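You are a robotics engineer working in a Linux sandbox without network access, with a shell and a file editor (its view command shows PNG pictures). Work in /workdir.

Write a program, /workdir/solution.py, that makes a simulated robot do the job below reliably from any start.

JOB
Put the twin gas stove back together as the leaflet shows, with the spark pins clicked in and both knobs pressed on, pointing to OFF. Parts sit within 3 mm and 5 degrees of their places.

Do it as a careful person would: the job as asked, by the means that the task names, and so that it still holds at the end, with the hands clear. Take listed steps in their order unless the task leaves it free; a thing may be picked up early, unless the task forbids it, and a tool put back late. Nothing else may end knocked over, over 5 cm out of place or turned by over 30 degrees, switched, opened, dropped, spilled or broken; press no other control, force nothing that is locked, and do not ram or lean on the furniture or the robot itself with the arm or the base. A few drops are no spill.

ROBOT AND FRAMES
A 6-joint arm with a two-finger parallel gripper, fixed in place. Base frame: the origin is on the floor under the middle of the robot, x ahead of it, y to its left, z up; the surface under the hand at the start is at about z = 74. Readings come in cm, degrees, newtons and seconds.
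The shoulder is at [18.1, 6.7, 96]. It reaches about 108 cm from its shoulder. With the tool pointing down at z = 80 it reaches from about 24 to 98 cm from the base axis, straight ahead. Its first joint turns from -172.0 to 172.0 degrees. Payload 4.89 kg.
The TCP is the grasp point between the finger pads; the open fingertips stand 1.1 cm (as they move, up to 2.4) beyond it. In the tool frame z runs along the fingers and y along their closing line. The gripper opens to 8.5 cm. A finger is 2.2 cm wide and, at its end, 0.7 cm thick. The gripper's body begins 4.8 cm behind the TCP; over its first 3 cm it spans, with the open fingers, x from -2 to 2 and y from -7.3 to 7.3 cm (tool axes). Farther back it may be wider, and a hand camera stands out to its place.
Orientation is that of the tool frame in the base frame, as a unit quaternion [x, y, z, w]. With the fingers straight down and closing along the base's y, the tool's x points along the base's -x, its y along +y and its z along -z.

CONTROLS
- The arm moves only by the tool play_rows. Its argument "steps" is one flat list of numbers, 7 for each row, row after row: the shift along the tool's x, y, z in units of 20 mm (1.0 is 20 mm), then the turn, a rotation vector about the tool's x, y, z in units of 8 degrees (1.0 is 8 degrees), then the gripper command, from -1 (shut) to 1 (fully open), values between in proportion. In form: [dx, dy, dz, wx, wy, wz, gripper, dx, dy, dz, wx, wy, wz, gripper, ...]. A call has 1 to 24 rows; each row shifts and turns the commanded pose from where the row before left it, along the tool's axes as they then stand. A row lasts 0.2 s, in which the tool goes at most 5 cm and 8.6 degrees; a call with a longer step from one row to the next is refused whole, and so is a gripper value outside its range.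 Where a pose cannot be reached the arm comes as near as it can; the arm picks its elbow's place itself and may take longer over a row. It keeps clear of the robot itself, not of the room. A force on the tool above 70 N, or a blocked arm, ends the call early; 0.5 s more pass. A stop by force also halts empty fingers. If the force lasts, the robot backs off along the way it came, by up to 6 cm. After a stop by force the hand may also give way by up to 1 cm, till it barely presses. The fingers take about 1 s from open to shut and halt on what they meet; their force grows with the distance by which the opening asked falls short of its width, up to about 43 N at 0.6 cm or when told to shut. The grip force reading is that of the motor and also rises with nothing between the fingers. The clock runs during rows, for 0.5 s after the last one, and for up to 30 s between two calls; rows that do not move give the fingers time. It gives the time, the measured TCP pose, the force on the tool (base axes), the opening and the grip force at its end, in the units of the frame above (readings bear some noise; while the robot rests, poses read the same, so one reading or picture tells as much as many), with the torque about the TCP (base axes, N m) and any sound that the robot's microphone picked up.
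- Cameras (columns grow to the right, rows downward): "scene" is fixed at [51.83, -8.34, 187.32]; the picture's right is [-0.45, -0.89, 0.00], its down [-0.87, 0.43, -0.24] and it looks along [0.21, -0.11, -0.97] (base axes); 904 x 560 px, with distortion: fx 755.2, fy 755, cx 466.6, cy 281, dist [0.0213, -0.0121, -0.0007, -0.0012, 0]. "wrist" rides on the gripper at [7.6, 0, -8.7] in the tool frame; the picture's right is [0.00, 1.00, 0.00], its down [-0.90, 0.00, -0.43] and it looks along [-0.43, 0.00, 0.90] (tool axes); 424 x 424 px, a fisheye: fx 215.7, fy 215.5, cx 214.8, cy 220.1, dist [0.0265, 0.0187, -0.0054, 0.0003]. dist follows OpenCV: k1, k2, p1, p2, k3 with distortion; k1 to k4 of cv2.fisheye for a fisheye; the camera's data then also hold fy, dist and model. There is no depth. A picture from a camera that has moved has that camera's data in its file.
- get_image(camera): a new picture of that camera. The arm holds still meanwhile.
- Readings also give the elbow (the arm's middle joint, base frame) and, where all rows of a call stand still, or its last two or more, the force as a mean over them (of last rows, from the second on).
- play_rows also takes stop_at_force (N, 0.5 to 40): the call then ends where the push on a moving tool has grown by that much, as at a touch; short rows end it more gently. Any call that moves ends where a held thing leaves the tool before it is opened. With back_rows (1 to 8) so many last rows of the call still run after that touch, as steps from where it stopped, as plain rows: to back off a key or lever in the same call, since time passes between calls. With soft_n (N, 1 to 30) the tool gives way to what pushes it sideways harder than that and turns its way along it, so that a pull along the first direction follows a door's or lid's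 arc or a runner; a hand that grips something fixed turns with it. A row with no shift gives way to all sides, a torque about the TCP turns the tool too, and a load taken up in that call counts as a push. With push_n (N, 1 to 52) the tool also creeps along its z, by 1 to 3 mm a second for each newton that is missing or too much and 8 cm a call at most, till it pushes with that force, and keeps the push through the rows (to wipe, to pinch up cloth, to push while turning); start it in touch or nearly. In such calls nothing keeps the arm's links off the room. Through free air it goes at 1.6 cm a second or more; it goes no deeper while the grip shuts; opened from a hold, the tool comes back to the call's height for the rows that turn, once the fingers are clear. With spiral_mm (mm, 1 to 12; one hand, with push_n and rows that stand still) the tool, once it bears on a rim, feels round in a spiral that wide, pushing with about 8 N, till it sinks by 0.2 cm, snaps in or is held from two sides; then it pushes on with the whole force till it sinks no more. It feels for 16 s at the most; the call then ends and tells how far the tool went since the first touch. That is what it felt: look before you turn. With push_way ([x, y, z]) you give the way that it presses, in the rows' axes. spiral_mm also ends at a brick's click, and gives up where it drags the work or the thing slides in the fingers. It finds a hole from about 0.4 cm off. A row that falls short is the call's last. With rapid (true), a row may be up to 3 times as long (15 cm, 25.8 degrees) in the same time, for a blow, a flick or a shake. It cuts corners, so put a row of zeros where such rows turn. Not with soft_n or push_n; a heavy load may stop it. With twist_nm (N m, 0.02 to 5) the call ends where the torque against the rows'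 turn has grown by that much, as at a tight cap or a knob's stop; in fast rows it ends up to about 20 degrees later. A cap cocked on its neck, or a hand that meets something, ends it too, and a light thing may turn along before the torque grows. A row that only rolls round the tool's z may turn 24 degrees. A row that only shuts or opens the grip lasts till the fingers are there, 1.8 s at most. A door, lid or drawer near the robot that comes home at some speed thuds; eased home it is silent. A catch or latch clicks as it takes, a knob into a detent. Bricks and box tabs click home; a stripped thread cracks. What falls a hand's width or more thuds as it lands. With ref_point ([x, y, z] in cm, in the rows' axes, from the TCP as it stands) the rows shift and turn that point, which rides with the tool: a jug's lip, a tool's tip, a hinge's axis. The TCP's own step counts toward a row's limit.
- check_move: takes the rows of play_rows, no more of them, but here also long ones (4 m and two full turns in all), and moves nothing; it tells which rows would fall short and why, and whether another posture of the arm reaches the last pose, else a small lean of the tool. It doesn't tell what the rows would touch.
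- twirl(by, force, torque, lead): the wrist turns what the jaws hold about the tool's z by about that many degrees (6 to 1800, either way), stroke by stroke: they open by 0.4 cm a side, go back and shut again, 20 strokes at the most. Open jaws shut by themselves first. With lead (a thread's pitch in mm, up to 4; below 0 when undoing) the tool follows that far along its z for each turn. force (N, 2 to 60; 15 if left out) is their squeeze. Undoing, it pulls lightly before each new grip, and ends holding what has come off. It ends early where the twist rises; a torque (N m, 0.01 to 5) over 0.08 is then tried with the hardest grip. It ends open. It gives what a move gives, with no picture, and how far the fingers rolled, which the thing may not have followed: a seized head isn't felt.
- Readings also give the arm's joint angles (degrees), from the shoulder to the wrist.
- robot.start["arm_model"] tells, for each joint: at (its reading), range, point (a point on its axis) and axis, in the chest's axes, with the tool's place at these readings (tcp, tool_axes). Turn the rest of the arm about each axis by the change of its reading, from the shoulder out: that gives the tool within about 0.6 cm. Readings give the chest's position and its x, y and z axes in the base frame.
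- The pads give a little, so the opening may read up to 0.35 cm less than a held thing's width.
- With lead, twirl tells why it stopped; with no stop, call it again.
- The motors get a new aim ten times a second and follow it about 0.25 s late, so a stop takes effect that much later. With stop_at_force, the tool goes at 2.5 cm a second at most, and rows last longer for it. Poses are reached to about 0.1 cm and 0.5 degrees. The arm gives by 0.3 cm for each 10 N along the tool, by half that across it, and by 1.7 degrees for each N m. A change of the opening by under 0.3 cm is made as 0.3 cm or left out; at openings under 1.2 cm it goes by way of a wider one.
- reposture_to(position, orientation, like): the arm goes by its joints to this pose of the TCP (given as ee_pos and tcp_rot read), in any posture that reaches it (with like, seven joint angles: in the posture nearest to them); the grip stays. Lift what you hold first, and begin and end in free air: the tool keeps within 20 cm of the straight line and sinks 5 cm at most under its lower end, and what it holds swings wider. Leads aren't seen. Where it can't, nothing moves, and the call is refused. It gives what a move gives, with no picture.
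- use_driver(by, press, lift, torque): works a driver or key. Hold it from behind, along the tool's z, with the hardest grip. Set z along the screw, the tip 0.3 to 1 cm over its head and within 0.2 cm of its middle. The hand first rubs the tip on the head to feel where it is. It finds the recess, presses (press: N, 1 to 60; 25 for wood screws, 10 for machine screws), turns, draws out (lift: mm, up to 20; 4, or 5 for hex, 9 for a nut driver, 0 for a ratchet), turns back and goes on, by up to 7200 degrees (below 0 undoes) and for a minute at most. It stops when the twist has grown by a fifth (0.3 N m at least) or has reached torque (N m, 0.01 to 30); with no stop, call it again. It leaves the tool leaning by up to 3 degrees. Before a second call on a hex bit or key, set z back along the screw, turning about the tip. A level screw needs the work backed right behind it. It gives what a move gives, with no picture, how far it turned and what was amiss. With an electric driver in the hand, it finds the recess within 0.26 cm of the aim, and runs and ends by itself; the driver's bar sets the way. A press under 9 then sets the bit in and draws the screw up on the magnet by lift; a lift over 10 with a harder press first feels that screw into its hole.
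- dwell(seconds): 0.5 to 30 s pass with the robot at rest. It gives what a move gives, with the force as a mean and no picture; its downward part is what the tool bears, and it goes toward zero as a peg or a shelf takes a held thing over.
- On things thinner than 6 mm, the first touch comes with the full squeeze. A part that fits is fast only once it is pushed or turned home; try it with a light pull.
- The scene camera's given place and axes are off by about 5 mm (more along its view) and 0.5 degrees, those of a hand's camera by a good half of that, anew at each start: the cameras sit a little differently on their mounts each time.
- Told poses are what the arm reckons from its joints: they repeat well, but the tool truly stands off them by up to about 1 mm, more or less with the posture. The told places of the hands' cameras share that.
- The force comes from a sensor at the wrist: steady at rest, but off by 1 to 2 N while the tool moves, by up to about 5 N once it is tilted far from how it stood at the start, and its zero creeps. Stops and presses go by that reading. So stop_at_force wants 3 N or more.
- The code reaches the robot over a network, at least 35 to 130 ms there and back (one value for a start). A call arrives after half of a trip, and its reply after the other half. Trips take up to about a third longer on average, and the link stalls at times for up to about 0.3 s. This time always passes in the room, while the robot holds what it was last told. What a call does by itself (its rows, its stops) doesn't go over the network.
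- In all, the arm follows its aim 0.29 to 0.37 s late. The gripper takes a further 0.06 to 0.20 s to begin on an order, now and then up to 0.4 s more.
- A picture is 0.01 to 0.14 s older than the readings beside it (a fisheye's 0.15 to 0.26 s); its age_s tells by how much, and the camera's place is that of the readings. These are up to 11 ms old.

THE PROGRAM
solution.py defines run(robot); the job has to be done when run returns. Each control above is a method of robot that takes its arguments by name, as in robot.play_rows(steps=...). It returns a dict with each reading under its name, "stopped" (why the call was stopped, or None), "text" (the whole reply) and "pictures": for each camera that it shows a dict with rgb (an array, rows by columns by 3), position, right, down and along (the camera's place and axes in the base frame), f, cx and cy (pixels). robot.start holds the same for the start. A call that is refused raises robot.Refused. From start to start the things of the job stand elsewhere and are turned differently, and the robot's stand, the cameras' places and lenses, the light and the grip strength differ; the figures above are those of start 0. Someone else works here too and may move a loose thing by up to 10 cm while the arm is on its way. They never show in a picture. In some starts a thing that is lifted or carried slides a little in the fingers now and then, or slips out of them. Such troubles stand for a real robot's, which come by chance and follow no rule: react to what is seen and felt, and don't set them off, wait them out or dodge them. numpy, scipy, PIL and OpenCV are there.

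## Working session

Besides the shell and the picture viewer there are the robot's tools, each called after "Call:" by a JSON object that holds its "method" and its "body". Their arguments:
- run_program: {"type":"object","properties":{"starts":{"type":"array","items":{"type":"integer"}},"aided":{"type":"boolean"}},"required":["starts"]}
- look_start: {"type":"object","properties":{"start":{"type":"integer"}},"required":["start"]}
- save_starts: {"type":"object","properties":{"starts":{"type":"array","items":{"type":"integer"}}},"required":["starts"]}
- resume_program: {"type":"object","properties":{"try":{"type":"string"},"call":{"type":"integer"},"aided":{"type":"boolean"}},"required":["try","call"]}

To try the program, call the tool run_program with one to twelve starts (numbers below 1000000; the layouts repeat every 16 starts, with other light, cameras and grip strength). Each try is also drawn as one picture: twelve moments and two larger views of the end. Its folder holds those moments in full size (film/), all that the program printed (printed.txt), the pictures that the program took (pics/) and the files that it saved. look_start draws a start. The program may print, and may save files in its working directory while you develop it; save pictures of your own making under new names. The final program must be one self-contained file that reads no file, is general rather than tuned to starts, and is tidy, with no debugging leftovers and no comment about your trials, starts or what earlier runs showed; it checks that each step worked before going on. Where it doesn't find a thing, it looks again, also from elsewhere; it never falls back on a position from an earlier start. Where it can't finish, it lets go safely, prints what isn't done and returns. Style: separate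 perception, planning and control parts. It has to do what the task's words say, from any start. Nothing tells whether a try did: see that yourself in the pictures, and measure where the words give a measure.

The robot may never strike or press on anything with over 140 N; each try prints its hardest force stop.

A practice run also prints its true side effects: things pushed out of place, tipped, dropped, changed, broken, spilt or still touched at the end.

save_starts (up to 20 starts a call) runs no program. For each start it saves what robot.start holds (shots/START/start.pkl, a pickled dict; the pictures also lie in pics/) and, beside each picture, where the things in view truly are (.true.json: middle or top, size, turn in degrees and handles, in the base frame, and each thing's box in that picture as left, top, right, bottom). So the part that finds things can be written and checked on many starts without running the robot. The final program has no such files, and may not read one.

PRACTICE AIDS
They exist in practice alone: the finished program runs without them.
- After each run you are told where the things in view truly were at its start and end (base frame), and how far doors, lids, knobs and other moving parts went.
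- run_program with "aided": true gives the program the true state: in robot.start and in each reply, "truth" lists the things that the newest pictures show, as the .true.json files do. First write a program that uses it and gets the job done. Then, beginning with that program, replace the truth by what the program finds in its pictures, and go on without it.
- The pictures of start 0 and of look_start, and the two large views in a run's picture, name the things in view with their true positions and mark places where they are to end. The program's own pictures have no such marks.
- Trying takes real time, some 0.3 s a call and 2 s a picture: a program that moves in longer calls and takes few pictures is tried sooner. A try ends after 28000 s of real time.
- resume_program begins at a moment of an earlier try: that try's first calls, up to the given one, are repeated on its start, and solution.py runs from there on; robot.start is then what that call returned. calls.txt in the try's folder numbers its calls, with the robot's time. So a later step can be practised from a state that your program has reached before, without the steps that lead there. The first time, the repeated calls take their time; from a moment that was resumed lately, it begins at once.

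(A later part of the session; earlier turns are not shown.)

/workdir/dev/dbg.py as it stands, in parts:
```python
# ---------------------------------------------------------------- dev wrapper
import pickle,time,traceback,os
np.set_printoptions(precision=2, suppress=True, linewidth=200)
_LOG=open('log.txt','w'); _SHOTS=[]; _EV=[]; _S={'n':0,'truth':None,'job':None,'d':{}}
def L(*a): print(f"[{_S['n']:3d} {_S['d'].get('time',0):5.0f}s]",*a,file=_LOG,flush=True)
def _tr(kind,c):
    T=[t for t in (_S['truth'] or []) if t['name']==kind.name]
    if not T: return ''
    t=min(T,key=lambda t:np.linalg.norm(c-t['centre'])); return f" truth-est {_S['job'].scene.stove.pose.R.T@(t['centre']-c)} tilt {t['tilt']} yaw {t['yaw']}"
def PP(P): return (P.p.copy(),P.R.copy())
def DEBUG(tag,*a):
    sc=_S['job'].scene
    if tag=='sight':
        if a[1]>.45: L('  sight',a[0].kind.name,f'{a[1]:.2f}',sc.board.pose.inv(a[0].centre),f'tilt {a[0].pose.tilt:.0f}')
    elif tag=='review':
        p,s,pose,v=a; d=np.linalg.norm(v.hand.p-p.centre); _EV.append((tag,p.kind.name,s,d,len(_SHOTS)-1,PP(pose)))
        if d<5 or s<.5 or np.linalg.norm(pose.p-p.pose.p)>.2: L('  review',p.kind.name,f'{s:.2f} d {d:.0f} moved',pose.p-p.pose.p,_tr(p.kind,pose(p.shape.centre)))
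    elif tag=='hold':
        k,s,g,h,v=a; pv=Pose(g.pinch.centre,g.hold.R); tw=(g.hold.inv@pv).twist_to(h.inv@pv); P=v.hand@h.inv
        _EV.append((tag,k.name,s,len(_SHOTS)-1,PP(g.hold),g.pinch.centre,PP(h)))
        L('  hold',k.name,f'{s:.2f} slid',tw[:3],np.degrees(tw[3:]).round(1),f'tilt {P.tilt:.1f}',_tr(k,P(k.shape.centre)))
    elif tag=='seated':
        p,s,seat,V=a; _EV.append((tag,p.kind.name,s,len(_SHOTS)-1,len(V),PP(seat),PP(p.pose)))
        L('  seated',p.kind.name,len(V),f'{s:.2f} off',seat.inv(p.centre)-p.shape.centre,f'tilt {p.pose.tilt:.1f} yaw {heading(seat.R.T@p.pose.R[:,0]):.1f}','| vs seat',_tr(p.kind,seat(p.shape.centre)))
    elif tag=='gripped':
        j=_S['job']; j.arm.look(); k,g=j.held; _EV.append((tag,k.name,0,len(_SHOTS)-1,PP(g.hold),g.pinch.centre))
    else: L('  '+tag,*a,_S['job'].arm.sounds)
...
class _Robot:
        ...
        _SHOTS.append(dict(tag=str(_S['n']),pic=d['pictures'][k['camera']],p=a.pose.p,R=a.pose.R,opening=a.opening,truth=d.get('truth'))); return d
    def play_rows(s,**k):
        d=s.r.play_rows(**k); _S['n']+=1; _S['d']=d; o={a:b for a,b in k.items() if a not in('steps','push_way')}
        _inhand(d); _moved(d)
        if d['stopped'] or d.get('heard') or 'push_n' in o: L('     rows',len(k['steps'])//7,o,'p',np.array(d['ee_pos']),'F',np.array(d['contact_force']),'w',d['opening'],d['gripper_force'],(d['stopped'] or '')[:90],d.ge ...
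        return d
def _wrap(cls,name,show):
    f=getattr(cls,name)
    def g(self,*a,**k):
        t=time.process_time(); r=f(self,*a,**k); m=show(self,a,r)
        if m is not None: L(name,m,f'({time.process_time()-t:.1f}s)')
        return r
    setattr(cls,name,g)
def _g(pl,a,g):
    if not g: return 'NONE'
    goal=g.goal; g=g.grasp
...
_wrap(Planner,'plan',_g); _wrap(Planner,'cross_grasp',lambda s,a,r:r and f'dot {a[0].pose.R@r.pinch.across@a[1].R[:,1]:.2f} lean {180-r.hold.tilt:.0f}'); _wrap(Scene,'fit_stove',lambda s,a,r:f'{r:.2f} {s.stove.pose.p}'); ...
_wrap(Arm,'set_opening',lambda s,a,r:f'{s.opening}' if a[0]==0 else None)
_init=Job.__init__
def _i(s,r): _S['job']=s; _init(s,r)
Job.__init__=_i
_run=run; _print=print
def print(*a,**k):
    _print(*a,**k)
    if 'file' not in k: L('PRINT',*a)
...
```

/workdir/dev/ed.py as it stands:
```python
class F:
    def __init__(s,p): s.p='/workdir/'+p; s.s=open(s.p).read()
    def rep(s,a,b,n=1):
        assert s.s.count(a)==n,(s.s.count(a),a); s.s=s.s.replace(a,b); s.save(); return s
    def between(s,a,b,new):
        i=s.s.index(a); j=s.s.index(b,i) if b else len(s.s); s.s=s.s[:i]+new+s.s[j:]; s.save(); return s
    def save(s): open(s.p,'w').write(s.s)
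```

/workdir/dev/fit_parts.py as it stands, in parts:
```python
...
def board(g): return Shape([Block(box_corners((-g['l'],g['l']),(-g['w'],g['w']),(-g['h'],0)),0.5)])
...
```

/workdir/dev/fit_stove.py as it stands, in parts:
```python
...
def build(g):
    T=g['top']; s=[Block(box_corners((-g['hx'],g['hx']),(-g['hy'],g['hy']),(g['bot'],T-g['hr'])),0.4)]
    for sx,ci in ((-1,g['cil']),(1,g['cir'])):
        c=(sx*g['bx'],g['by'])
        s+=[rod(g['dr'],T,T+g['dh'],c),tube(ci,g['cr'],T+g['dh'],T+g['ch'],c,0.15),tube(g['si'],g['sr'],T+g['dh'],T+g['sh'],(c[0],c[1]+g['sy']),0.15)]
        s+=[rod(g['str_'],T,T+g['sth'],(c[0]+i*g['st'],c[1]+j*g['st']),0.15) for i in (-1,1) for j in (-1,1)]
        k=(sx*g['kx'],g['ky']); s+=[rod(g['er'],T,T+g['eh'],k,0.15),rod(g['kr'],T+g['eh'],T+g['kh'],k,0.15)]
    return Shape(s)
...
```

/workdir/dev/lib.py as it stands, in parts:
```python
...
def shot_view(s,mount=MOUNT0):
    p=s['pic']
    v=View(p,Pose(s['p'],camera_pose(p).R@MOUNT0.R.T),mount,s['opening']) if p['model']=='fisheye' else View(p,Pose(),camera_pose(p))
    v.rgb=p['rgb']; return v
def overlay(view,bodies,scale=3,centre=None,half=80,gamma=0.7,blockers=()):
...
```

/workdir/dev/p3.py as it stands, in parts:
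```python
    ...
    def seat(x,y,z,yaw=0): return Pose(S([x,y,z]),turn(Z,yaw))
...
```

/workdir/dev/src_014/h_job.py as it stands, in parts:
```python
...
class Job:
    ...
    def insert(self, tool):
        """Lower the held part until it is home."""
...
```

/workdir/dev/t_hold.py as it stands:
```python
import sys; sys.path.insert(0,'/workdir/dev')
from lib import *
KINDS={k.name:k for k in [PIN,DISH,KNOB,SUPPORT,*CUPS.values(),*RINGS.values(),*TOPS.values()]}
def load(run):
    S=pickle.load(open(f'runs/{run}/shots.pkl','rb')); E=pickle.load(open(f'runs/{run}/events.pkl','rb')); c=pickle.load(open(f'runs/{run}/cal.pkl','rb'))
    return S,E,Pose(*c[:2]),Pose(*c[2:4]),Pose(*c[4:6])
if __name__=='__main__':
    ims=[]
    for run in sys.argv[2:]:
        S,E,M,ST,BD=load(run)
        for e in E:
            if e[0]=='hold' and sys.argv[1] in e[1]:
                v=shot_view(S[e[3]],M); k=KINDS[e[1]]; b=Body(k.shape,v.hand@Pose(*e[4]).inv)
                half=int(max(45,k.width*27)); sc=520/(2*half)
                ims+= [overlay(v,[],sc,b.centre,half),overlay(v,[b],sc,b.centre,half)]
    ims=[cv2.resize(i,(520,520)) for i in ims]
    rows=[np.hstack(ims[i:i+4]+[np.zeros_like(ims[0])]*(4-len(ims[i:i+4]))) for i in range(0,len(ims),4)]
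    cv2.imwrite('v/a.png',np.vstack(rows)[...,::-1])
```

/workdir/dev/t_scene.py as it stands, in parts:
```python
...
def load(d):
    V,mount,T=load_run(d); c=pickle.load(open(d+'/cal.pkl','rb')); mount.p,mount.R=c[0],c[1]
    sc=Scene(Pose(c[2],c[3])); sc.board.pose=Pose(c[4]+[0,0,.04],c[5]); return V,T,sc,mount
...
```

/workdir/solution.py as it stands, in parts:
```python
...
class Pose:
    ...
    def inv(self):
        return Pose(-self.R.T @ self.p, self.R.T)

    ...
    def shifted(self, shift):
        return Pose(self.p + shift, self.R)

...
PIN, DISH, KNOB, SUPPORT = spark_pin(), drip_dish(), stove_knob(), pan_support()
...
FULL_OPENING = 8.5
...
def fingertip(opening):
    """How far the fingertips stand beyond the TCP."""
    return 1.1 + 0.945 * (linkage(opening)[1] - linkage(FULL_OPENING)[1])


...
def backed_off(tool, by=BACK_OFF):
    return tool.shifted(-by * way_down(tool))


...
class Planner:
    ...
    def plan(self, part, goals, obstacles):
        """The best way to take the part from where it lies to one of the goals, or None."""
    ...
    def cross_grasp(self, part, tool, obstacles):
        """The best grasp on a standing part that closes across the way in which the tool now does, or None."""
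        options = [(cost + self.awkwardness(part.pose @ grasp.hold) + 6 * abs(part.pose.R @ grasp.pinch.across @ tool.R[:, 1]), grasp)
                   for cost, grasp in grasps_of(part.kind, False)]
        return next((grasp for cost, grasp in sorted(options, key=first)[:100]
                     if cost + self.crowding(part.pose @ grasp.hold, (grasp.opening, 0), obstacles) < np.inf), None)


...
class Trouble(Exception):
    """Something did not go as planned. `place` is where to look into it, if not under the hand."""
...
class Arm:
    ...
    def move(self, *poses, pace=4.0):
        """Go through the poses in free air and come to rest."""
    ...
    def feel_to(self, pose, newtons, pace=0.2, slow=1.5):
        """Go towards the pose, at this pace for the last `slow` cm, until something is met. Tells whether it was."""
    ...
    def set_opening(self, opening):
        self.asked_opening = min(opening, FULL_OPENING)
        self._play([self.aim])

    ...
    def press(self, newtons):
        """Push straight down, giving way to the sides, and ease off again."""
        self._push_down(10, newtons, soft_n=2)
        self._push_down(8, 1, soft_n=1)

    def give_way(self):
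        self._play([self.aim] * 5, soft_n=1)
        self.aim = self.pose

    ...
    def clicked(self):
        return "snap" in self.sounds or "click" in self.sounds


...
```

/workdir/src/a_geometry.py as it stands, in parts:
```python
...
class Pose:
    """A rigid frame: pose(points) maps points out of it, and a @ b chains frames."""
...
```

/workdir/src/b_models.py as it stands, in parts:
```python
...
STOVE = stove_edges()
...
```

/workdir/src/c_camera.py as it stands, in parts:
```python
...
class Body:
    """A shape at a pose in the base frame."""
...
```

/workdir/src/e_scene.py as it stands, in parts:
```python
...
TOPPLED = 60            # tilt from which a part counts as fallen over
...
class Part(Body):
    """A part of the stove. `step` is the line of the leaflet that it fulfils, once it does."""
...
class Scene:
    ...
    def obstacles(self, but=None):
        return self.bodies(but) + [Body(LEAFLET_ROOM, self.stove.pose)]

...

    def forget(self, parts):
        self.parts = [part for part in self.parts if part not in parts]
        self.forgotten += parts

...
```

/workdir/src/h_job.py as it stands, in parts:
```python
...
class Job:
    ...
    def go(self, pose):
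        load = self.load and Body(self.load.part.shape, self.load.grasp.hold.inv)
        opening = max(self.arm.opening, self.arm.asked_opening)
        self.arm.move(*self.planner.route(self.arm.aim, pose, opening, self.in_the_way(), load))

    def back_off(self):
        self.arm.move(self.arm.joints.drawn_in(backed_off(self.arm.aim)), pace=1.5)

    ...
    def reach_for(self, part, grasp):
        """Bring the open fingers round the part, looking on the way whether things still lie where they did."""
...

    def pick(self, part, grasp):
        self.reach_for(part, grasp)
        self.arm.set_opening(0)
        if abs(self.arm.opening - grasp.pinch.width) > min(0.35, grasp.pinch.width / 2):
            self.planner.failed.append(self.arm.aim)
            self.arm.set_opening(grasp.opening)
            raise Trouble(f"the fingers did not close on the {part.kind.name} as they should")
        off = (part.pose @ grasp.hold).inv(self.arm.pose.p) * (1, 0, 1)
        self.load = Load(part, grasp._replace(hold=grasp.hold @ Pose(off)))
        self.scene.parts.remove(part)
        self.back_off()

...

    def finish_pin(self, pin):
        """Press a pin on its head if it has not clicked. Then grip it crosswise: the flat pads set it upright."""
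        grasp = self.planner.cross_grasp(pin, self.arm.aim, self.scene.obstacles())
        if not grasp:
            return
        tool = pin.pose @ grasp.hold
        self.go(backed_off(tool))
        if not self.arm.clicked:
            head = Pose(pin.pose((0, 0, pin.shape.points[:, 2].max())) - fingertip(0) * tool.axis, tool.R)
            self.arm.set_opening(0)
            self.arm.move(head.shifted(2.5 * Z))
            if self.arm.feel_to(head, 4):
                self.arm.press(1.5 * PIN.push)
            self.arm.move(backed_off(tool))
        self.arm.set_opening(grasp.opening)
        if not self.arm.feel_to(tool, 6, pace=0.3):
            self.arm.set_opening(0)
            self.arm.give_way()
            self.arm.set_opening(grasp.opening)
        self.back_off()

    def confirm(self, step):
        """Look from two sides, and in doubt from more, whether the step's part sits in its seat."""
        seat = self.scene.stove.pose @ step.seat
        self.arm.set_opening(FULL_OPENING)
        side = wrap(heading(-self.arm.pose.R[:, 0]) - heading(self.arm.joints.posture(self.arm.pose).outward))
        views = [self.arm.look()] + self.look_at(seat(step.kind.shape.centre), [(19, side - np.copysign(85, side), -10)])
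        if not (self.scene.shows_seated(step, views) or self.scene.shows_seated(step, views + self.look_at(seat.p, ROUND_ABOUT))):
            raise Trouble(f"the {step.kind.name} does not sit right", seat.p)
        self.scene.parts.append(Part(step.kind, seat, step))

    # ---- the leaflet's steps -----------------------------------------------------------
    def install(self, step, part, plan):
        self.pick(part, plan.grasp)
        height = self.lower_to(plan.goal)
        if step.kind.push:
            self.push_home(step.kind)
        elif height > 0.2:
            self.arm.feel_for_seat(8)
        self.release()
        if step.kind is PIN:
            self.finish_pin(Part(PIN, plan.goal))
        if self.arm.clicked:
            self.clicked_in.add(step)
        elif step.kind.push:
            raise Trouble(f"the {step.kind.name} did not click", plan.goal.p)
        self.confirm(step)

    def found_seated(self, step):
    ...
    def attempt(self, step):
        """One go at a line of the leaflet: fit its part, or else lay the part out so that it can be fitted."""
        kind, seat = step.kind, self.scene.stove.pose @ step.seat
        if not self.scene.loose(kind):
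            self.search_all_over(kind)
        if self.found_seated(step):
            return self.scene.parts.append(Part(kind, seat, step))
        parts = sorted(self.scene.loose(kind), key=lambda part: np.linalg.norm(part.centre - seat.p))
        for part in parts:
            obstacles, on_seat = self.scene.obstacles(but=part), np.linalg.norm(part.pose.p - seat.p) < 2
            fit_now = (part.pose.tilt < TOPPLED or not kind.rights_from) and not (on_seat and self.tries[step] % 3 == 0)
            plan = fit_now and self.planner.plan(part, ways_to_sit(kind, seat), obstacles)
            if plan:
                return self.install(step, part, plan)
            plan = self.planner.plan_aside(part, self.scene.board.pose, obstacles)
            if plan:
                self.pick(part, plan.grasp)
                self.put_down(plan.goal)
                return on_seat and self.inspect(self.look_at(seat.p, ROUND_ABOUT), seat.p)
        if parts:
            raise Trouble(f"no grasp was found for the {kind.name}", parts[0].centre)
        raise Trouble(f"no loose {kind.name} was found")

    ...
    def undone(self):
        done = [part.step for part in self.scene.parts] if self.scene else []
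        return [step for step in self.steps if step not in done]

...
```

Call:
{"method": "run_program", "body": {"starts": [53,55,40,45,46,47], "aided": true}}

```text
start 53: the program ran to its end; ended at 760 s after 336 calls; force stops 0; side effects: none; picture: runs/017_start53/film.png
truly, at the start (base frame, cm): drip dish middle [96.5, 22.0, 75.7], turned 70.0 degrees; large burner cup middle [88.7, 5.3, 76.5], turned -135.0 degrees; large flame ring middle [82.4, 10.3, 75.9], turned -135.0 degrees; large burner top middle [78.1, 3.2, 75.9], turned -135.0 degrees; pan support middle [113.3, 4.5, 77.9], turned 178.0 degrees; drip dish middle [41.4, -37.5, 75.7], turned -43.0 degrees; small burner cup middle [55.2, -30.4, 76.5], turned -135.0 degrees; small flame ring middle [47.0, -20.1, 75.9], turned -9.0 degrees; small burner top middle [60.9, -3.7, 75.5], turned 31.0 degrees; pan support middle [56.0, -45.4, 78.2], turned -135.0 degrees; spark pin middle [68.4, -5.9, 77.0], turned -135.0 degrees; stove knob middle [72.6, 8.0, 75.9], turned 74.0 degrees; spark pin middle [65.3, -9.0, 77.0], turned -135.0 degrees; stove knob middle [68.3, 3.8, 75.9], turned -82.0 degrees
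truly, at the end (base frame, cm): drip dish middle [87.7, -13.4, 81.5], turned 12.0 degrees; large burner cup middle [87.7, -13.5, 82.9], turned -65.0 degrees; large flame ring middle [87.7, -13.5, 84.6], turned -159.0 degrees; large burner top middle [87.7, -13.5, 85.7], turned -129.0 degrees; pan support middle [87.7, -13.4, 84.0], turned 45.0 degrees; drip dish middle [72.8, -28.3, 81.5], turned -33.0 degrees; small burner cup middle [72.9, -28.3, 82.9], turned -43.0 degrees; small flame ring middle [72.9, -28.3, 84.6], turned 1.0 degrees; small burner top middle [72.9, -28.3, 85.7], turned -57.0 degrees; pan support middle [72.8, -28.4, 84.0], turned -45.0 degrees; stove knob middle [70.4, -16.4, 82.3], turned -135.0 degrees; spark pin middle [75.5, -30.9, 83.3], turned -154.0 degrees; stove knob middle [75.8, -11.0, 82.3], turned -135.0 degrees; twin stove middle [78.5, -19.8, 78.7], turned -135.0 degrees; gas stove board middle [74.6, -15.2, 75.2], turned -135.0 degrees; gas stove leaflet middle [78.9, -53.1, 87.3], turned -135.0 degrees
small burner top on the right: the arm was stopped on its way (stopped in row 5: the held thing left the tool; the commanded pose is now the measured one)
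The stove is back together.
calls 336 pics 99 cpu 73

start 55: the program ran to its end; ended at 709 s after 330 calls; force stops 0; side effects: none; picture: runs/017_start55/film.png
truly, at the start (base frame, cm): drip dish middle [89.1, 24.8, 75.6], turned -143.0 degrees; large burner cup middle [85.8, 2.9, 76.5], turned 158.0 degrees; large flame ring middle [76.4, 11.7, 75.9], turned -14.0 degrees; large burner top middle [69.9, 4.5, 75.9], turned 147.0 degrees; pan support middle [102.7, 7.3, 78.2], turned 31.0 degrees; drip dish middle [35.0, -34.3, 75.7], turned -135.0 degrees; small burner cup middle [48.1, -30.4, 76.5], turned -135.0 degrees; small flame ring middle [65.4, -2.6, 75.9], turned -96.0 degrees; small burner top middle [49.1, -18.7, 75.9], turned -135.0 degrees; pan support middle [48.9, -45.4, 78.2], turned -135.0 degrees; stove knob middle [46.4, -10.9, 75.8], turned -94.0 degrees; stove knob middle [52.7, -14.6, 76.2], turned 40.0 degrees
truly, at the end (base frame, cm): drip dish middle [80.7, -13.5, 81.5], turned -146.0 degrees; large burner cup middle [80.6, -13.5, 82.9], turned 111.0 degrees; large flame ring middle [80.6, -13.5, 84.6], turned -32.0 degrees; large burner top middle [80.6, -13.5, 85.7], turned 139.0 degrees; pan support middle [80.5, -13.5, 84.0], turned 45.0 degrees; drip dish middle [65.8, -28.3, 81.5], turned -109.0 degrees; small burner cup middle [65.8, -28.3, 82.9], turned -49.0 degrees; small flame ring middle [65.8, -28.4, 84.6], turned -139.0 degrees; small burner top middle [65.8, -28.3, 85.7], turned -85.0 degrees; pan support middle [65.7, -28.3, 84.0], turned -45.0 degrees; stove knob middle [63.4, -16.4, 82.3], turned -136.0 degrees; spark pin middle [68.4, -30.9, 83.3], turned -146.0 degrees;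 stove knob middle [68.7, -11.1, 82.3], turned -135.0 degrees; twin stove middle [71.4, -19.8, 78.7], turned -135.0 degrees; gas stove board middle [67.5, -15.2, 75.2], turned -135.0 degrees; gas stove leaflet middle [79.3, -47.8, 87.3], turned -127.0 degrees
pan support on the left: the arm was stopped on its way (stopped in row 7: the held thing left the tool; the commanded pose is now the measured one)
The stove is back together.
calls 330 pics 99 cpu 68

start 40: the program ran to its end; ended at 704 s after 322 calls; force stops 0; side effects: none; picture: runs/017_start40/film.png
truly, at the start (base frame, cm): drip dish middle [84.1, 20.4, 75.7], turned 130.0 degrees; large burner cup middle [83.8, 5.0, 76.5], turned 45.0 degrees; large flame ring middle [75.3, 10.3, 75.9], turned -135.0 degrees; large burner top middle [68.7, 5.7, 75.9], turned 167.0 degrees; pan support middle [103.3, 4.5, 78.2], turned -57.0 degrees; drip dish middle [35.0, -34.3, 75.7], turned -135.0 degrees; small burner cup middle [48.1, -30.4, 76.5], turned -135.0 degrees; small flame ring middle [37.8, -22.0, 75.9], turned -112.0 degrees; small burner top middle [46.7, -18.5, 75.9], turned 12.0 degrees; pan support middle [44.8, -48.3, 78.2], turned -43.0 degrees; spark pin middle [61.3, -5.9, 77.0], turned -135.0 degrees; stove knob middle [65.9, -2.0, 76.2], turned -135.0 degrees; spark pin middle [58.2, -9.0, 77.0], turned -135.0 degrees; stove knob middle [50.6, -10.3, 76.2], turned 2.0 degrees
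truly, at the end (base frame, cm): drip dish middle [80.6, -13.4, 81.5], turned 77.0 degrees; large burner cup middle [80.7, -13.5, 82.9], turned 1.0 degrees; large flame ring middle [80.7, -13.5, 84.6], turned -155.0 degrees; large burner top middle [80.6, -13.5, 85.7], turned 143.0 degrees; pan support middle [80.5, -13.5, 84.0], turned -45.0 degrees; drip dish middle [65.7, -28.4, 81.5], turned -140.0 degrees; small burner cup middle [65.8, -28.3, 82.9], turned -46.0 degrees; small flame ring middle [65.8, -28.4, 84.6], turned -99.0 degrees; small burner top middle [65.7, -28.4, 85.7], turned 18.0 degrees; pan support middle [65.7, -28.4, 84.0], turned 45.0 degrees; stove knob middle [68.7, -11.0, 82.3], turned -135.0 degrees; spark pin middle [68.4, -30.9, 83.3], turned -145.0 degrees; stove knob middle [63.4, -16.4, 82.3], turned -135.0 degrees; twin stove middle [71.4, -19.8, 78.7], turned -135.0 degrees; gas stove board middle [67.5, -15.2, 75.2], turned -135.0 degrees; gas stove leaflet middle [79.8, -52.4, 87.3], turned -120.0 degrees
The stove is back together.
calls 322 pics 97 cpu 59

start 45: the program ran to its end; ended at 1305 s after 481 calls; force stops 0; side effects: none; picture: runs/017_start45/film.png
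truly, at the start (base frame, cm): drip dish middle [84.4, 18.7, 75.7], turned -57.0 degrees; large burner cup middle [78.1, 1.8, 76.5], turned -135.0 degrees; large flame ring middle [70.4, 8.1, 75.9], turned -59.0 degrees; large burner top middle [67.5, -0.4, 75.9], turned -135.0 degrees; pan support middle [98.1, -1.2, 78.2], turned 11.0 degrees; drip dish middle [29.8, -39.7, 75.7], turned 30.0 degrees; small burner cup middle [44.5, -34.0, 76.5], turned -135.0 degrees; small flame ring middle [42.4, -25.2, 75.9], turned 54.0 degrees; small burner top middle [50.5, -7.4, 75.6], turned 148.0 degrees; pan support middle [45.4, -48.9, 78.2], turned -135.0 degrees; spark pin middle [57.8, -9.4, 77.0], turned -135.0 degrees; stove knob middle [54.1, -3.1, 75.8], turned -54.0 degrees; spark pin middle [54.7, -12.5, 77.0], turned -135.0 degrees; stove knob middle [45.8, -13.2, 76.2], turned 163.0 degrees
truly, at the end (base frame, cm): drip dish middle [84.4, 18.7, 75.7], turned -57.0 degrees; large burner cup middle [78.1, 1.8, 76.5], turned -135.0 degrees; large flame ring middle [70.4, 8.1, 75.9], turned -59.0 degrees; large burner top middle [67.5, -0.4, 75.9], turned -135.0 degrees; pan support middle [98.1, -1.2, 78.2], turned 11.0 degrees; drip dish middle [29.8, -39.7, 75.7], turned 30.0 degrees; small burner cup middle [44.5, -34.0, 76.5], turned -135.0 degrees; small flame ring middle [42.4, -25.2, 75.9], turned 54.0 degrees; small burner top middle [50.5, -7.3, 75.6], turned 148.0 degrees; pan support middle [45.4, -48.9, 78.2], turned -135.0 degrees; spark pin middle [79.7, -19.6, 83.3], turned -165.0 degrees; stove knob middle [54.1, -3.0, 75.8], turned -54.0 degrees; spark pin middle [64.9, -34.5, 83.3], turned -145.0 degrees; stove knob middle [45.8, -13.2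, 76.2], turned 163.0 degrees; twin stove middle [67.9, -23.4, 78.7], turned -135.0 degrees; gas stove board middle [64.0, -18.8, 75.2], turned -135.0 degrees
spark pin on the right: the spark pin does not sit right
spark pin on the right: no grasp was found for the spark pin
spark pin on the right: no grasp was found for the spark pin
spark pin on the right: no grasp was found for the spark pin
spark pin on the right: the spark pin is not where it was
spark pin on the right: no grasp was found for the spark pin
spark pin on the right: the spark pin is not between the fingers
spark pin on the right: no grasp was found for the spark pin
spark pin on the right: no grasp was found for the spark pin
spark pin on the right: no grasp was found for the spark pin
spark pin on the right: the fingers met something on their way to the spark pin
spark pin on the right: no grasp was found for the spark pin
Stopped: gave up on the spark pin on the right.
Not done: spark pin on the right, drip dish on the left, drip dish on the right, large burner cup on the left, small burner cup on the right, large flame ring on the left, small flame ring on the right, large burner top on the left, small burner top on the right, stove knob on the left, stove knob on the right, pan support on the left, pan support on the right
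calls 481 pics 205 cpu 339

start 46: the program ran to its end; ended at 720 s after 325 calls; force stops 0; side effects: none; picture: runs/017_start46/film.png
truly, at the start (base frame, cm): drip dish middle [76.9, 14.8, 75.7], turned 53.0 degrees; large burner cup middle [71.1, 1.8, 76.5], turned -135.0 degrees; large flame ring middle [64.7, 6.7, 75.9], turned -135.0 degrees; large burner top middle [60.5, -0.4, 75.9], turned -135.0 degrees; pan support middle [94.1, 3.0, 78.1], turned 115.0 degrees; drip dish middle [24.4, -37.8, 75.7], turned -135.0 degrees; small burner cup middle [34.0, -18.7, 76.5], turned -139.0 degrees; small flame ring middle [34.9, -28.1, 75.9], turned 76.0 degrees; small burner top middle [39.5, -12.7, 75.9], turned 162.0 degrees; pan support middle [38.3, -48.9, 78.2], turned -135.0 degrees; stove knob middle [50.4, -3.2, 76.2], turned 51.0 degrees; stove knob middle [42.4, -19.0, 76.2], turned 174.0 degrees
truly, at the end (base frame, cm): drip dish middle [70.0, -17.0, 81.5], turned 29.0 degrees; large burner cup middle [70.0, -17.0, 82.9], turned -68.0 degrees; large flame ring middle [70.1, -17.0, 84.6], turned -171.0 degrees; large burner top middle [70.0, -17.0, 85.7], turned -139.0 degrees; pan support middle [70.0, -17.0, 84.0], turned 135.0 degrees; drip dish middle [55.2, -31.9, 81.5], turned -92.0 degrees; small burner cup middle [55.2, -31.8, 82.9], turned -124.0 degrees; small flame ring middle [55.2, -31.8, 84.6], turned 86.0 degrees; small burner top middle [55.2, -31.8, 85.7], turned 152.0 degrees; pan support middle [55.2, -31.9, 84.0], turned -135.0 degrees; stove knob middle [58.1, -14.6, 82.3], turned -135.0 degrees; spark pin middle [57.8, -34.4, 83.3], turned -156.0 degrees; stove knob middle [52.8, -19.9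, 82.3], turned -135.0 degrees; twin stove middle [60.8, -23.3, 78.7], turned -135.0 degrees; gas stove board middle [56.9, -18.7, 75.2], turned -135.0 degrees; gas stove leaflet middle [68.2, -56.2, 87.3], turned -146.0 degrees
drip dish on the left: the drip dish is not between the fingers
The stove is back together.
calls 325 pics 95 cpu 64

start 47: the program ran to its end; ended at 735 s after 326 calls; force stops 0; side effects: none; picture: runs/017_start47/film.png
truly, at the start (base frame, cm): drip dish middle [86.1, 12.1, 75.7], turned -72.0 degrees; large burner cup middle [81.7, -1.8, 76.5], turned -135.0 degrees; large flame ring middle [75.3, 3.2, 75.9], turned -135.0 degrees; large burner top middle [67.7, -0.2, 75.9], turned 107.0 degrees; pan support middle [104.7, -7.8, 78.2], turned -138.0 degrees; drip dish middle [32.2, -41.6, 75.7], turned 61.0 degrees; small burner cup middle [48.1, -37.5, 76.5], turned -135.0 degrees; small flame ring middle [45.0, -31.2, 75.9], turned 85.0 degrees; small burner top middle [47.4, -19.0, 75.9], turned 109.0 degrees; pan support middle [48.9, -52.5, 78.2], turned -135.0 degrees; spark pin middle [61.3, -13.0, 77.0], turned -135.0 degrees; stove knob middle [57.9, -6.4, 75.8], turned 164.0 degrees; spark pin middle [58.2, -16.1, 77.0], turned -135.0 degrees; stove knob middle [54.3, -20.7, 76.2], turned -135.0 degrees
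truly, at the end (base frame, cm): drip dish middle [80.6, -20.5, 81.5], turned -144.0 degrees; large burner cup middle [80.6, -20.5, 82.9], turned -70.0 degrees; large flame ring middle [80.6, -20.6, 84.6], turned -162.0 degrees; large burner top middle [80.6, -20.6, 85.7], turned 96.0 degrees; pan support middle [80.5, -20.4, 84.0], turned -138.0 degrees; drip dish middle [65.7, -35.4, 81.5], turned 61.0 degrees; small burner cup middle [65.8, -35.4, 82.9], turned -53.0 degrees; small flame ring middle [65.9, -35.4, 84.6], turned 97.0 degrees; small burner top middle [65.9, -35.4, 85.7], turned 111.0 degrees; pan support middle [65.7, -35.4, 84.0], turned -45.0 degrees; stove knob middle [63.4, -23.5, 82.3], turned -134.0 degrees; spark pin middle [68.4, -38.0, 83.3], turned -145.0 degrees; stove knob middle [68.7, -18.1, 82.3], turned -135.0 degrees; twin stove middle [71.4, -26.9, 78.7], turned -135.0 degrees; gas stove board middle [67.5, -22.3, 75.2], turned -135.0 degrees; gas stove leaflet middle [83.4, -57.0, 87.3], turned -138.0 degrees
small burner cup on the right: the arm was stopped on its way (stopped in row 5: the held thing left the tool; the commanded pose is now the measured one)
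The stove is back together.
calls 326 pics 95 cpu 72
```

```bash
cd /workdir; grep -v "^\[.*rows" runs/017_start45/log.txt | cut -c1-200 | sed -n 20,75p; cat > dev/t_v.py <<'E'
import sys; sys.path.insert(0,'/workdir/dev')
from t_model import *
S,E,M,ST,BD=load('017_start45')
e=[e for e in E if e[0]=='seated' and e[4]==6][0]; k=KINDS[e[1]]; seat=Pose(*e[5]); P=Pose(*e[6])
V=[shot_view(s,M) for s in S[e[3]-5:e[3]+1]]
rows=[]
for bs in ([],[Body(k.shape,seat)],[Body(k.shape,P)]):
    rows.append(np.hstack([overlay(v,bs,5,seat(k.shape.centre),29,gamma=1,blockers=[Body(STOVE,ST)]) for v in V]))
cv2.imwrite('v/a.png',np.vstack(rows)[...,::-1])
E
rm -f v/a.png; python dev/t_v.py
```

```text
[ 33    68s]   sight large burner cup 0.57 [-24.51  -4.52   1.38] tilt 0
[ 33    68s]   sight large burner cup 0.57 [-24.51  -4.52   1.39] tilt 0
[ 33    68s] search 14 of 14 (27.4s)
[ 33    68s] plan ==== spark pin at [ -2.22 -11.03   1.87] ptilt 0 lean 0 depth 0.72 open 3.0 tooltilt 0 roll -25 w 0.8 goal tilt 0 tool 0 (1.0s)
[ 39   110s]   review spark pin 0.63 d 2 moved [ 0.01 -0.02  0.  ]  truth-est [-0.09  0.01 -0.12] tilt 0 yaw -135.0
[ 40   111s] set_opening 0.76 (0.0s)
[ 41   114s]       in hand [-0.01  0.12  0.18] tilt 1 exp 0 dyaw 0 w 0.76
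[ 43   121s]   touch [0.01 0.03 0.82] 
[ 47   129s] cross_grasp dot -0.00 lean 0 (0.6s)
[ 51   142s] set_opening 0.76 (0.0s)
[ 58   153s]   seated spark pin 2 0.60 off [-0.02 -0.03 -0.  ] tilt 0.0 yaw -0.0 | vs seat  truth-est [-0.06 -0.11 -0.11] tilt 1 yaw -165.0
[ 58   153s] plan ==== spark pin at [  2.22 -11.05   1.88] ptilt 0 lean 0 depth 0.72 open 3.0 tooltilt 0 roll 0 w 0.8 goal tilt 0 tool 0 (0.8s)
[ 64   166s]   review spark pin 0.67 d 2 moved [ 0.02 -0.01  0.  ]  truth-est [-0.08 -0.02 -0.13] tilt 0 yaw -135.0
[ 65   167s] set_opening 0.76 (0.0s)
[ 66   169s]       in hand [0.02 0.03 0.08] tilt 1 exp 0 dyaw 0 w 0.76
[ 68   176s]   touch [-0.01  0.03  0.57] 
[ 72   185s] cross_grasp dot 0.00 lean 0 (0.6s)
[ 76   197s] set_opening 0.76 (0.0s)
[ 83   208s]   seated spark pin 2 0.36 off [-0.02 -0.02  0.  ] tilt 0.0 yaw 0.0 | vs seat  truth-est [-0.06 -0.01 -0.11] tilt 1 yaw -145.0
[ 91   225s]   seated spark pin 6 0.39 off [-0.03  0.01 -0.  ] tilt 0.0 yaw 0.0 | vs seat  truth-est [-0.06 -0.01 -0.11] tilt 1 yaw -145.0
[ 91   225s] PRINT spark pin on the right: the spark pin does not sit right
[100   245s] search 0 of 1 (5.9s)
[126   300s]   sight spark pin 0.48 [ 1.99 -9.86  0.38] tilt 90
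[126   300s]   sight spark pin 0.48 [-2.25 -9.86  0.42] tilt 95
[126   300s] search 0 of 1 (17.1s)
[134   336s] search 0 of 1 (5.1s)
[142   358s]   sight spark pin 0.57 [ 2.89 -3.93  0.37] tilt 90
[142   358s]   sight spark pin 0.54 [ 4.03 -3.91  0.37] tilt 90
[142   358s]   sight spark pin 0.53 [-1.35 -3.91  0.37] tilt 90
[142   358s]   sight spark pin 0.49 [-2.78 -3.91  0.37] tilt 90
[142   358s]   sight spark pin 0.49 [-3.43 -3.9   0.37] tilt 90
[142   358s]   sight spark pin 0.48 [-0.19 -3.98  0.38] tilt 90
[142   358s] search 1 of 1 (5.5s)
[142   358s] plan NONE (1.6s)
[142   358s] plan NONE (1.4s)
[142   358s] plan NONE (1.4s)
[142   358s] plan NONE (1.4s)
[142   358s] PRINT spark pin on the right: no grasp was found for the spark pin
[151   390s]   sight spark pin 0.57 [ -4.41 -18.69   1.  ] tilt 93
[151   390s]   sight spark pin 0.55 [  9.18 -16.46   2.  ] tilt 74
[151   390s]   sight spark pin 0.53 [ -3.68 -18.71   1.03] tilt 83
[151   390s]   sight spark pin 0.52 [  8.61 -16.93   1.9 ] tilt 100
[151   390s] search 1 of 1 (7.3s)
[151   390s] plan NONE (1.2s)
[151   390s] plan NONE (1.3s)
[151   390s] plan NONE (1.2s)
[151   390s] plan NONE (1.3s)
[151   390s] PRINT spark pin on the right: no grasp was found for the spark pin
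[160   422s]   review stove knob 0.43 d 16 moved [-0.01 -0.02  0.  ]  truth-est [-0.01 -0.07 -0.08] tilt 0 yaw 163.0
[160   422s]   sight spark pin 0.61 [ 5.7  -4.07  5.37] tilt 90
[160   422s]   sight spark pin 0.61 [ 4.12 -4.07  5.37] tilt 91
[160   422s]   sight spark pin 0.60 [ 4.9  -4.08  5.37] tilt 91
[160   422s]   sight spark pin 0.59 [ 6.69 -4.05  5.35] tilt 87
[160   422s]   sight spark pin 0.59 [ 3.57 -4.07  5.38] tilt 89
[160   422s]   sight spark pin 0.58 [ 7.57 -4.11  5.4 ] tilt 89
[160   422s]   sight spark pin 0.58 [ 8.28 -4.08  5.36] tilt 90
```

View /workdir/v/a.png

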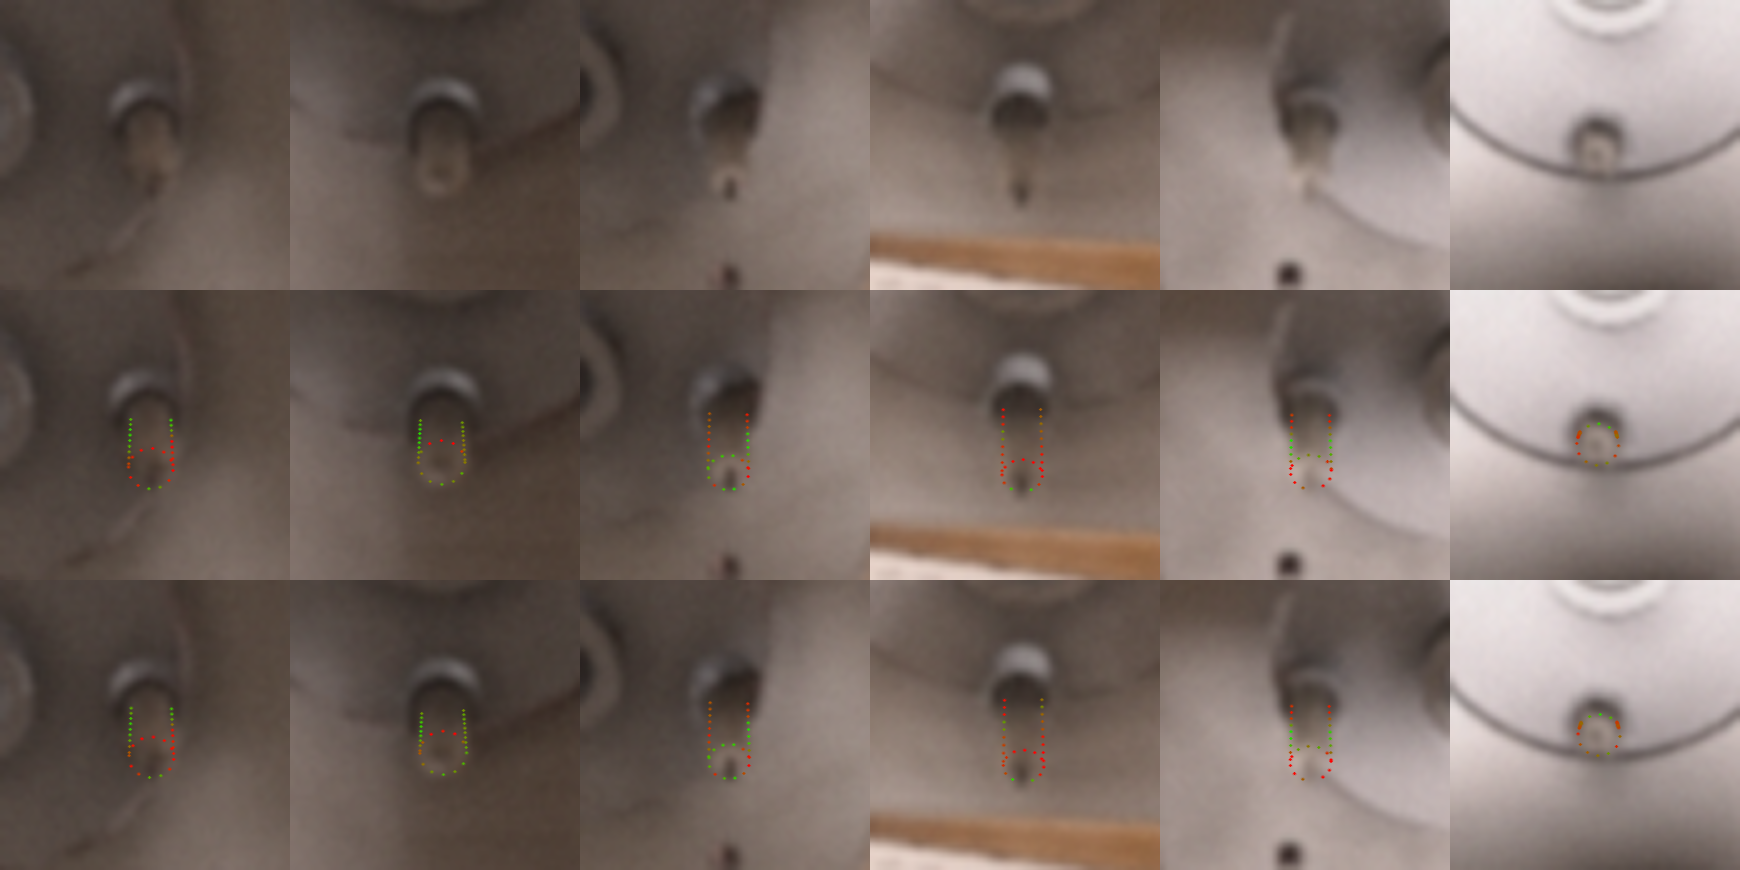

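```bash
cd /workdir; for f in $(grep -l "left the tool" runs/*/log.txt); do echo "== $f"; grep -B3 -A6 "rows.*left the tool" $f | grep "set_opening\|rows\|sight\|plan\|IN HAND" | cut -c1-190; done; grep -h "IN HAND CHANGED" runs/01[67]*/log.txt | cut -c1-150 | head -30
```

```text
== runs/014_start32/log.txt
[ 88   200s] set_opening 0.51 (0.0s)
[ 90   202s]       IN HAND CHANGED [-0.01 -0.57  6.86] tilt 0 exp 1 dyaw 100 w 0.0
[ 90   202s]      rows 7 {} p [ 39.42 -51.78  84.84] F [-0.3 -0.5  0. ] w 0.0 stopped in row 6: the held thing left the tool; the commanded pose is now the measured one 
[ 99   222s]   sight drip dish 0.71 [39.28 -8.87  0.71] tilt 0
[105   238s] set_opening 0.43 (0.0s)
[247   524s] set_opening 0.51 (0.0s)
[250   529s]       IN HAND CHANGED [9.23 3.12 8.87] tilt 0 exp 1 dyaw 175 w 0.0
[250   529s]      rows 15 {} p [106.48  -7.35  94.35] F [ 1.4 -1.3 -1.3] w 0.0 stopped in row 4: the held thing left the tool; the commanded pose is now the measured one 
[259   548s]   sight pan support 0.83 [-37.2   11.55   3.09] tilt 0
[265   564s] set_opening 0.51 (0.0s)
[267   566s]       IN HAND CHANGED [5.46 0.24 4.38] tilt 0 exp 0 dyaw 177 w 0.0
[267   566s]      rows 7 {} p [108.24  -4.24  88.46] F [ 1.7 -1.1 -1.6] w 0.0 stopped in row 6: the held thing left the tool; the commanded pose is now the measured one 
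[276   585s]   sight pan support 0.83 [-37.32  10.86   3.09] tilt 0
[282   600s] set_opening 0.51 (0.0s)
== runs/014_start33/log.txt
[244   526s] set_opening 0.51 (0.0s)
[246   528s]       IN HAND CHANGED [0.5  0.   6.79] tilt 0 exp 0 dyaw -0 w 0.0
[246   528s]      rows 7 {} p [ 48.97 -54.8   88.61] F [-0.1 -0.2 -0.3] w 0.0 stopped in row 6: the held thing left the tool; the commanded pose is now the measured one 
[255   548s]   sight pan support 0.77 [34.16  8.05  3.12] tilt 0
[261   564s] set_opening 0.51 (0.0s)
== runs/017_start47/log.txt
[143   331s] set_opening 4.37 (0.0s)
[144   332s]      rows 7 {} p [ 48.03 -37.55  84.58] F [ 0.  -0.4 -0.2] w 1.15 1.3 stopped in row 5: the held thing left the tool; the commanded pose is now the measured one 
[145   334s]       IN HAND CHANGED [ 0.09 -0.07 12.76] tilt 0 exp 0 dyaw -105 w 0.0
[153   351s]   sight small burner cup 0.71 [24.55 -3.09  1.39] tilt 0
[153   351s]   sight small burner cup 0.71 [24.56 -3.09  1.39] tilt 0
[153   351s]   sight small burner cup 0.71 [24.56 -3.09  1.39] tilt 0
[153   351s]   sight small burner cup 0.71 [24.56 -3.09  1.39] tilt 0
== runs/017_start53/log.txt
[221   505s] set_opening 3.99 (0.0s)
[222   506s]      rows 7 {} p [59.8  -2.64 83.23] F [-0.7 -0.1  0.2] w 0.36 1.3 stopped in row 5: the held thing left the tool; the commanded pose is now the measured one 
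[223   509s]       IN HAND CHANGED [9.21 0.19 9.94] tilt 15 exp 41 dyaw 148 w 0.0
[231   526s]   sight small burner top 0.78 [  1.44 -18.05  -0.21] tilt 12
[231   526s]   sight small burner top 0.53 [  1.43 -18.14   0.14] tilt 166
== runs/017_start55/log.txt
[264   570s] plan ==== pan support at [-40.82   8.94   3.05] ptilt 0 lean 7 depth 1.30 open 2.7 tooltilt 7 roll 12 w 0.52 goal tilt 0 tool 7 (0.5s)
[271   584s] set_opening 0.52 (0.0s)
[272   586s]      rows 7 {} p [97.81  8.54 88.86] F [-0.2  0.8 -0.7] w 0.0 29.9 stopped in row 7: the held thing left the tool; the commanded pose is now the measured one 
[273   588s]       IN HAND CHANGED [ 2.27  0.21 13.8 ] tilt 0 exp 0 dyaw 90 w 0.0
[281   605s]   sight pan support 0.80 [-40.05   7.67   3.05] tilt 0
[281   605s] plan ==== pan support at [-40.05   7.67   3.05] ptilt 0 lean 0 depth 1.30 open 2.7 tooltilt 0 roll 12 w 0.52 goal tilt 0 tool 0 (0.4s)
[288   620s] set_opening 0.52 (0.0s)
[153   355s]       IN HAND CHANGED [0.06 0.08 0.21] tilt 0 exp 0 dyaw -14 w 6.96
[189   428s]       IN HAND CHANGED [-0.06  0.05  0.29] tilt 0 exp 0 dyaw -134 w 6.92
[ 94   229s]       IN HAND CHANGED [ 0.06 -0.01  0.05] tilt 1 exp 0 dyaw 7 w 0.56
[114   276s]       IN HAND CHANGED [ 0.08 -0.06 -0.23] tilt 2 exp 0 dyaw -23 w 0.56
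[115   277s]       IN HAND CHANGED [ 0.15 -0.02  0.06] tilt 0 exp 0 dyaw -23 w 1.68
[183   419s]       IN HAND CHANGED [-0.22 -0.02  0.23] tilt 1 exp 0 dyaw -23 w 4.36
[232   515s]       IN HAND CHANGED [-0.1  -0.01  0.4 ] tilt 0 exp 0 dyaw -0 w 1.27
[113   271s]       IN HAND CHANGED [ 0.02  0.03 -0.08] tilt 0 exp 0 dyaw 109 w 0.44
[ 96   230s]       IN HAND CHANGED [ 0.07  0.03 -0.18] tilt 0 exp 0 dyaw 169 w 0.44
[171   385s]       IN HAND CHANGED [-0.13 -0.07  0.14] tilt 0 exp 0 dyaw 120 w 5.59
[247   543s]       IN HAND CHANGED [-0.06 -0.04  0.23] tilt 0 exp 0 dyaw -0 w 1.27
[145   334s]       IN HAND CHANGED [ 0.09 -0.07 12.76] tilt 0 exp 0 dyaw -105 w 0.0
[223   509s]       IN HAND CHANGED [9.21 0.19 9.94] tilt 15 exp 41 dyaw 148 w 0.0
[273   588s]       IN HAND CHANGED [ 2.27  0.21 13.8 ] tilt 0 exp 0 dyaw 90 w 0.0
```

```bash
cd /workdir; python - <<'E'
import sys; sys.path.insert(0,'dev')
from ed import F
h=F('src/h_job.py')
h.between('''    def finish_pin(self, pin):''','''    def confirm(''','''    def finish_pin(self, pin):
        """Press a pin on its head if it has not clicked. Then grip it crosswise: the flat pads set it upright.

        Tells whether the fingers felt the pin standing in its socket.
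        """
        grasp = self.planner.cross_grasp(pin, self.arm.aim, self.scene.obstacles())
        if not grasp:
            return False
        tool, felt = pin.pose @ grasp.hold, False
        self.go(backed_off(tool))
        if not self.arm.clicked:
            head = Pose(pin.pose((0, 0, pin.shape.points[:, 2].max())) - fingertip(0) * tool.axis, tool.R)
            self.arm.set_opening(0)
            self.arm.move(head.shifted(2.5 * Z))
            if self.arm.feel_to(head, 4):
                self.arm.press(1.5 * PIN.push)
            self.arm.move(backed_off(tool))
        self.arm.set_opening(grasp.opening)
        if not self.arm.feel_to(tool, 6, pace=0.3):
            felt = self.close_on(grasp.pinch)
            self.arm.give_way()
            self.arm.set_opening(grasp.opening)
        self.back_off()
        return felt

''')
h.rep('''    def pick(self, part, grasp):
        self.reach_for(part, grasp)
        self.arm.set_opening(0)
        if abs(self.arm.opening - grasp.pinch.width) > min(0.35, grasp.pinch.width / 2):
''','''    def close_on(self, pinch):
        """Shut the fingers. Tells whether they halted at the width expected."""
        self.arm.set_opening(0)
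        return abs(self.arm.opening - pinch.width) < min(0.35, pinch.width / 2)

    def pick(self, part, grasp):
        self.reach_for(part, grasp)
        if not self.close_on(grasp.pinch):
''')
h.rep('''            raise Trouble(f"the {step.kind.name} does not sit right", seat.p)
        self.scene.parts.append(Part(step.kind, seat, step))
''','''            raise Trouble(f"the {step.kind.name} does not sit right", seat.p)
''')
h.rep('''        if step.kind is PIN:
            self.finish_pin(Part(PIN, plan.goal))
        if self.arm.clicked:''','''        felt_in_place = step.kind is PIN and self.finish_pin(Part(PIN, plan.goal))
        if self.arm.clicked:''')
h.rep('''        self.confirm(step)
''','''        if not felt_in_place:
            self.confirm(step)
        self.scene.seat(step)
''')
h.rep('''            return self.scene.parts.append(Part(kind, seat, step))
''','''            return self.scene.seat(step)
''')
e=F('src/e_scene.py')
e.rep('''    def forget(self, parts):''','''    def seat(self, step):
        self.parts.append(Part(step.kind, self.stove.pose @ step.seat, step))

    def forget(self, parts):''')
d=F('dev/dbg.py')
d.rep('''    def play_rows(s,**k):
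        d=s.r.play_rows(**k)''','''    def play_rows(s,**k):
        j=_S['job']; n=len(k['steps'])//7
        if not j.load: _S['todrop']=None; _S['armed']=False
        elif not _S.get('armed'):
            _S['armed']=True; nm=j.load.part.kind.name; w=[x for x in DROPS if x[0] in nm]
            if w and j.load.part.pose.tilt<TOPPLED and _S.get('step') not in _S.setdefault('dropped',[]) and _S.get('installing'):
                _S['dropped'].append(_S.get('step')); _S['todrop']=int(_RNG.integers(*w[0][1:]))
        if _S.get('todrop') is not None and len(k)==1:
            if _S['todrop']<n:
                r=_S['todrop']; st=np.array(k['steps']).reshape(-1,7)[:r+4]; st[r:,6]=min(2*(j.load.grasp.pinch.width+1.2)/FULL_OPENING-1,1); _S['todrop']=None
                s.r.play_rows(steps=[float(x) for x in st.ravel()]); _S['n']+=1
                d=dict(s.r.play_rows(steps=[0.,0,0,0,0,0,-1])); _S['n']+=1; _S['d']=d; d['stopped']='dev drop'; L('DEV DROP',j.load.part.kind.name,'row',r,'at',np.array(d['ee_pos'])); return d
            _S['todrop']-=n
        d=s.r.play_rows(**k)''')
d.rep('''_init=Job.__init__''','''_inst=Job.install
def _install(s,step,*a):
    _S['installing']=True; _S['step']=step
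    try: return _inst(s,step,*a)
    finally: _S['installing']=False
Job.install=_install
_wt=Job.work_through
def _work(s):
    if ONLY: s.steps=[st for st in s.steps if any(w in st.name for w in ONLY)]
    while True:
        try: return _wt(s)
        except Trouble as t:
            if not DROPS or 'gave up' not in str(t): raise
            print('SKIP',t); s.steps.remove(s.undone()[0])
Job.work_through=_work
_init=Job.__init__''')
d.rep('''def _i(s,r): _S['job']=s; _init(s,r)''','''def _i(s,r):
    global _RNG
    _S['job']=s; _init(s,r); _RNG=np.random.default_rng(int(r.start['pictures']['scene']['rgb'].sum())+SEED)''')
d.rep('''import pickle,time,traceback,os
''','''import pickle,time,traceback,os
DROPS=[]; ONLY=[]; SEED=0
''')
d.rep('''L('  sight',a[0].kind.name,f'{a[1]:.2f}',sc.board.pose.inv(a[0].centre),f'tilt {a[0].pose.tilt:.0f}')''','''L('  sight',a[0].kind.name,f'{a[1]:.2f}',sc.board.pose.inv(a[0].centre),f'tilt {a[0].pose.tilt:.0f}',_tr(a[0].kind,a[0].centre))''')
d.rep('''_wrap(Arm,'set_opening\'''','''_wrap(Scene,'search',lambda s,a,r:_EV.append(('search',[k.name for k in a[0]],len(_SHOTS),len(a[1]),a[2:],[(p.kind.name,*PP(p.pose),p.step and p.step.name) for p in s.parts if p not in r]))) 
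_wrap(Arm,'set_opening\'''')
E
cat > dev/build.sh <<'E'
#!/bin/bash
# usage: build.sh 'python config lines'
cd /workdir; cat src/*.py dev/dbg.py > solution.py; echo "$1" >> solution.py; (cd /tmp; python -c "import sys; sys.path.insert(0,'/workdir'); import solution")
E
chmod +x dev/build.sh; dev/build.sh 'DROPS=[("pin",2,16),("knob",2,16)]; ONLY=["pin","knob"]; ATTEMPTS=5'; tail -3 solution.py
```

```text
    pickle.dump(_SHOTS,open('shots.pkl','wb')); pickle.dump(_EV,open('events.pkl','wb')); pickle.dump(_S.get('tl'),open('tl.pkl','wb'))
    pickle.dump((*PP(j.arm.mount),*PP(j.scene.stove.pose),*PP(j.scene.board.pose)),open('cal.pkl','wb'))
DROPS=[("pin",2,16),("knob",2,16)]; ONLY=["pin","knob"]; ATTEMPTS=5
```

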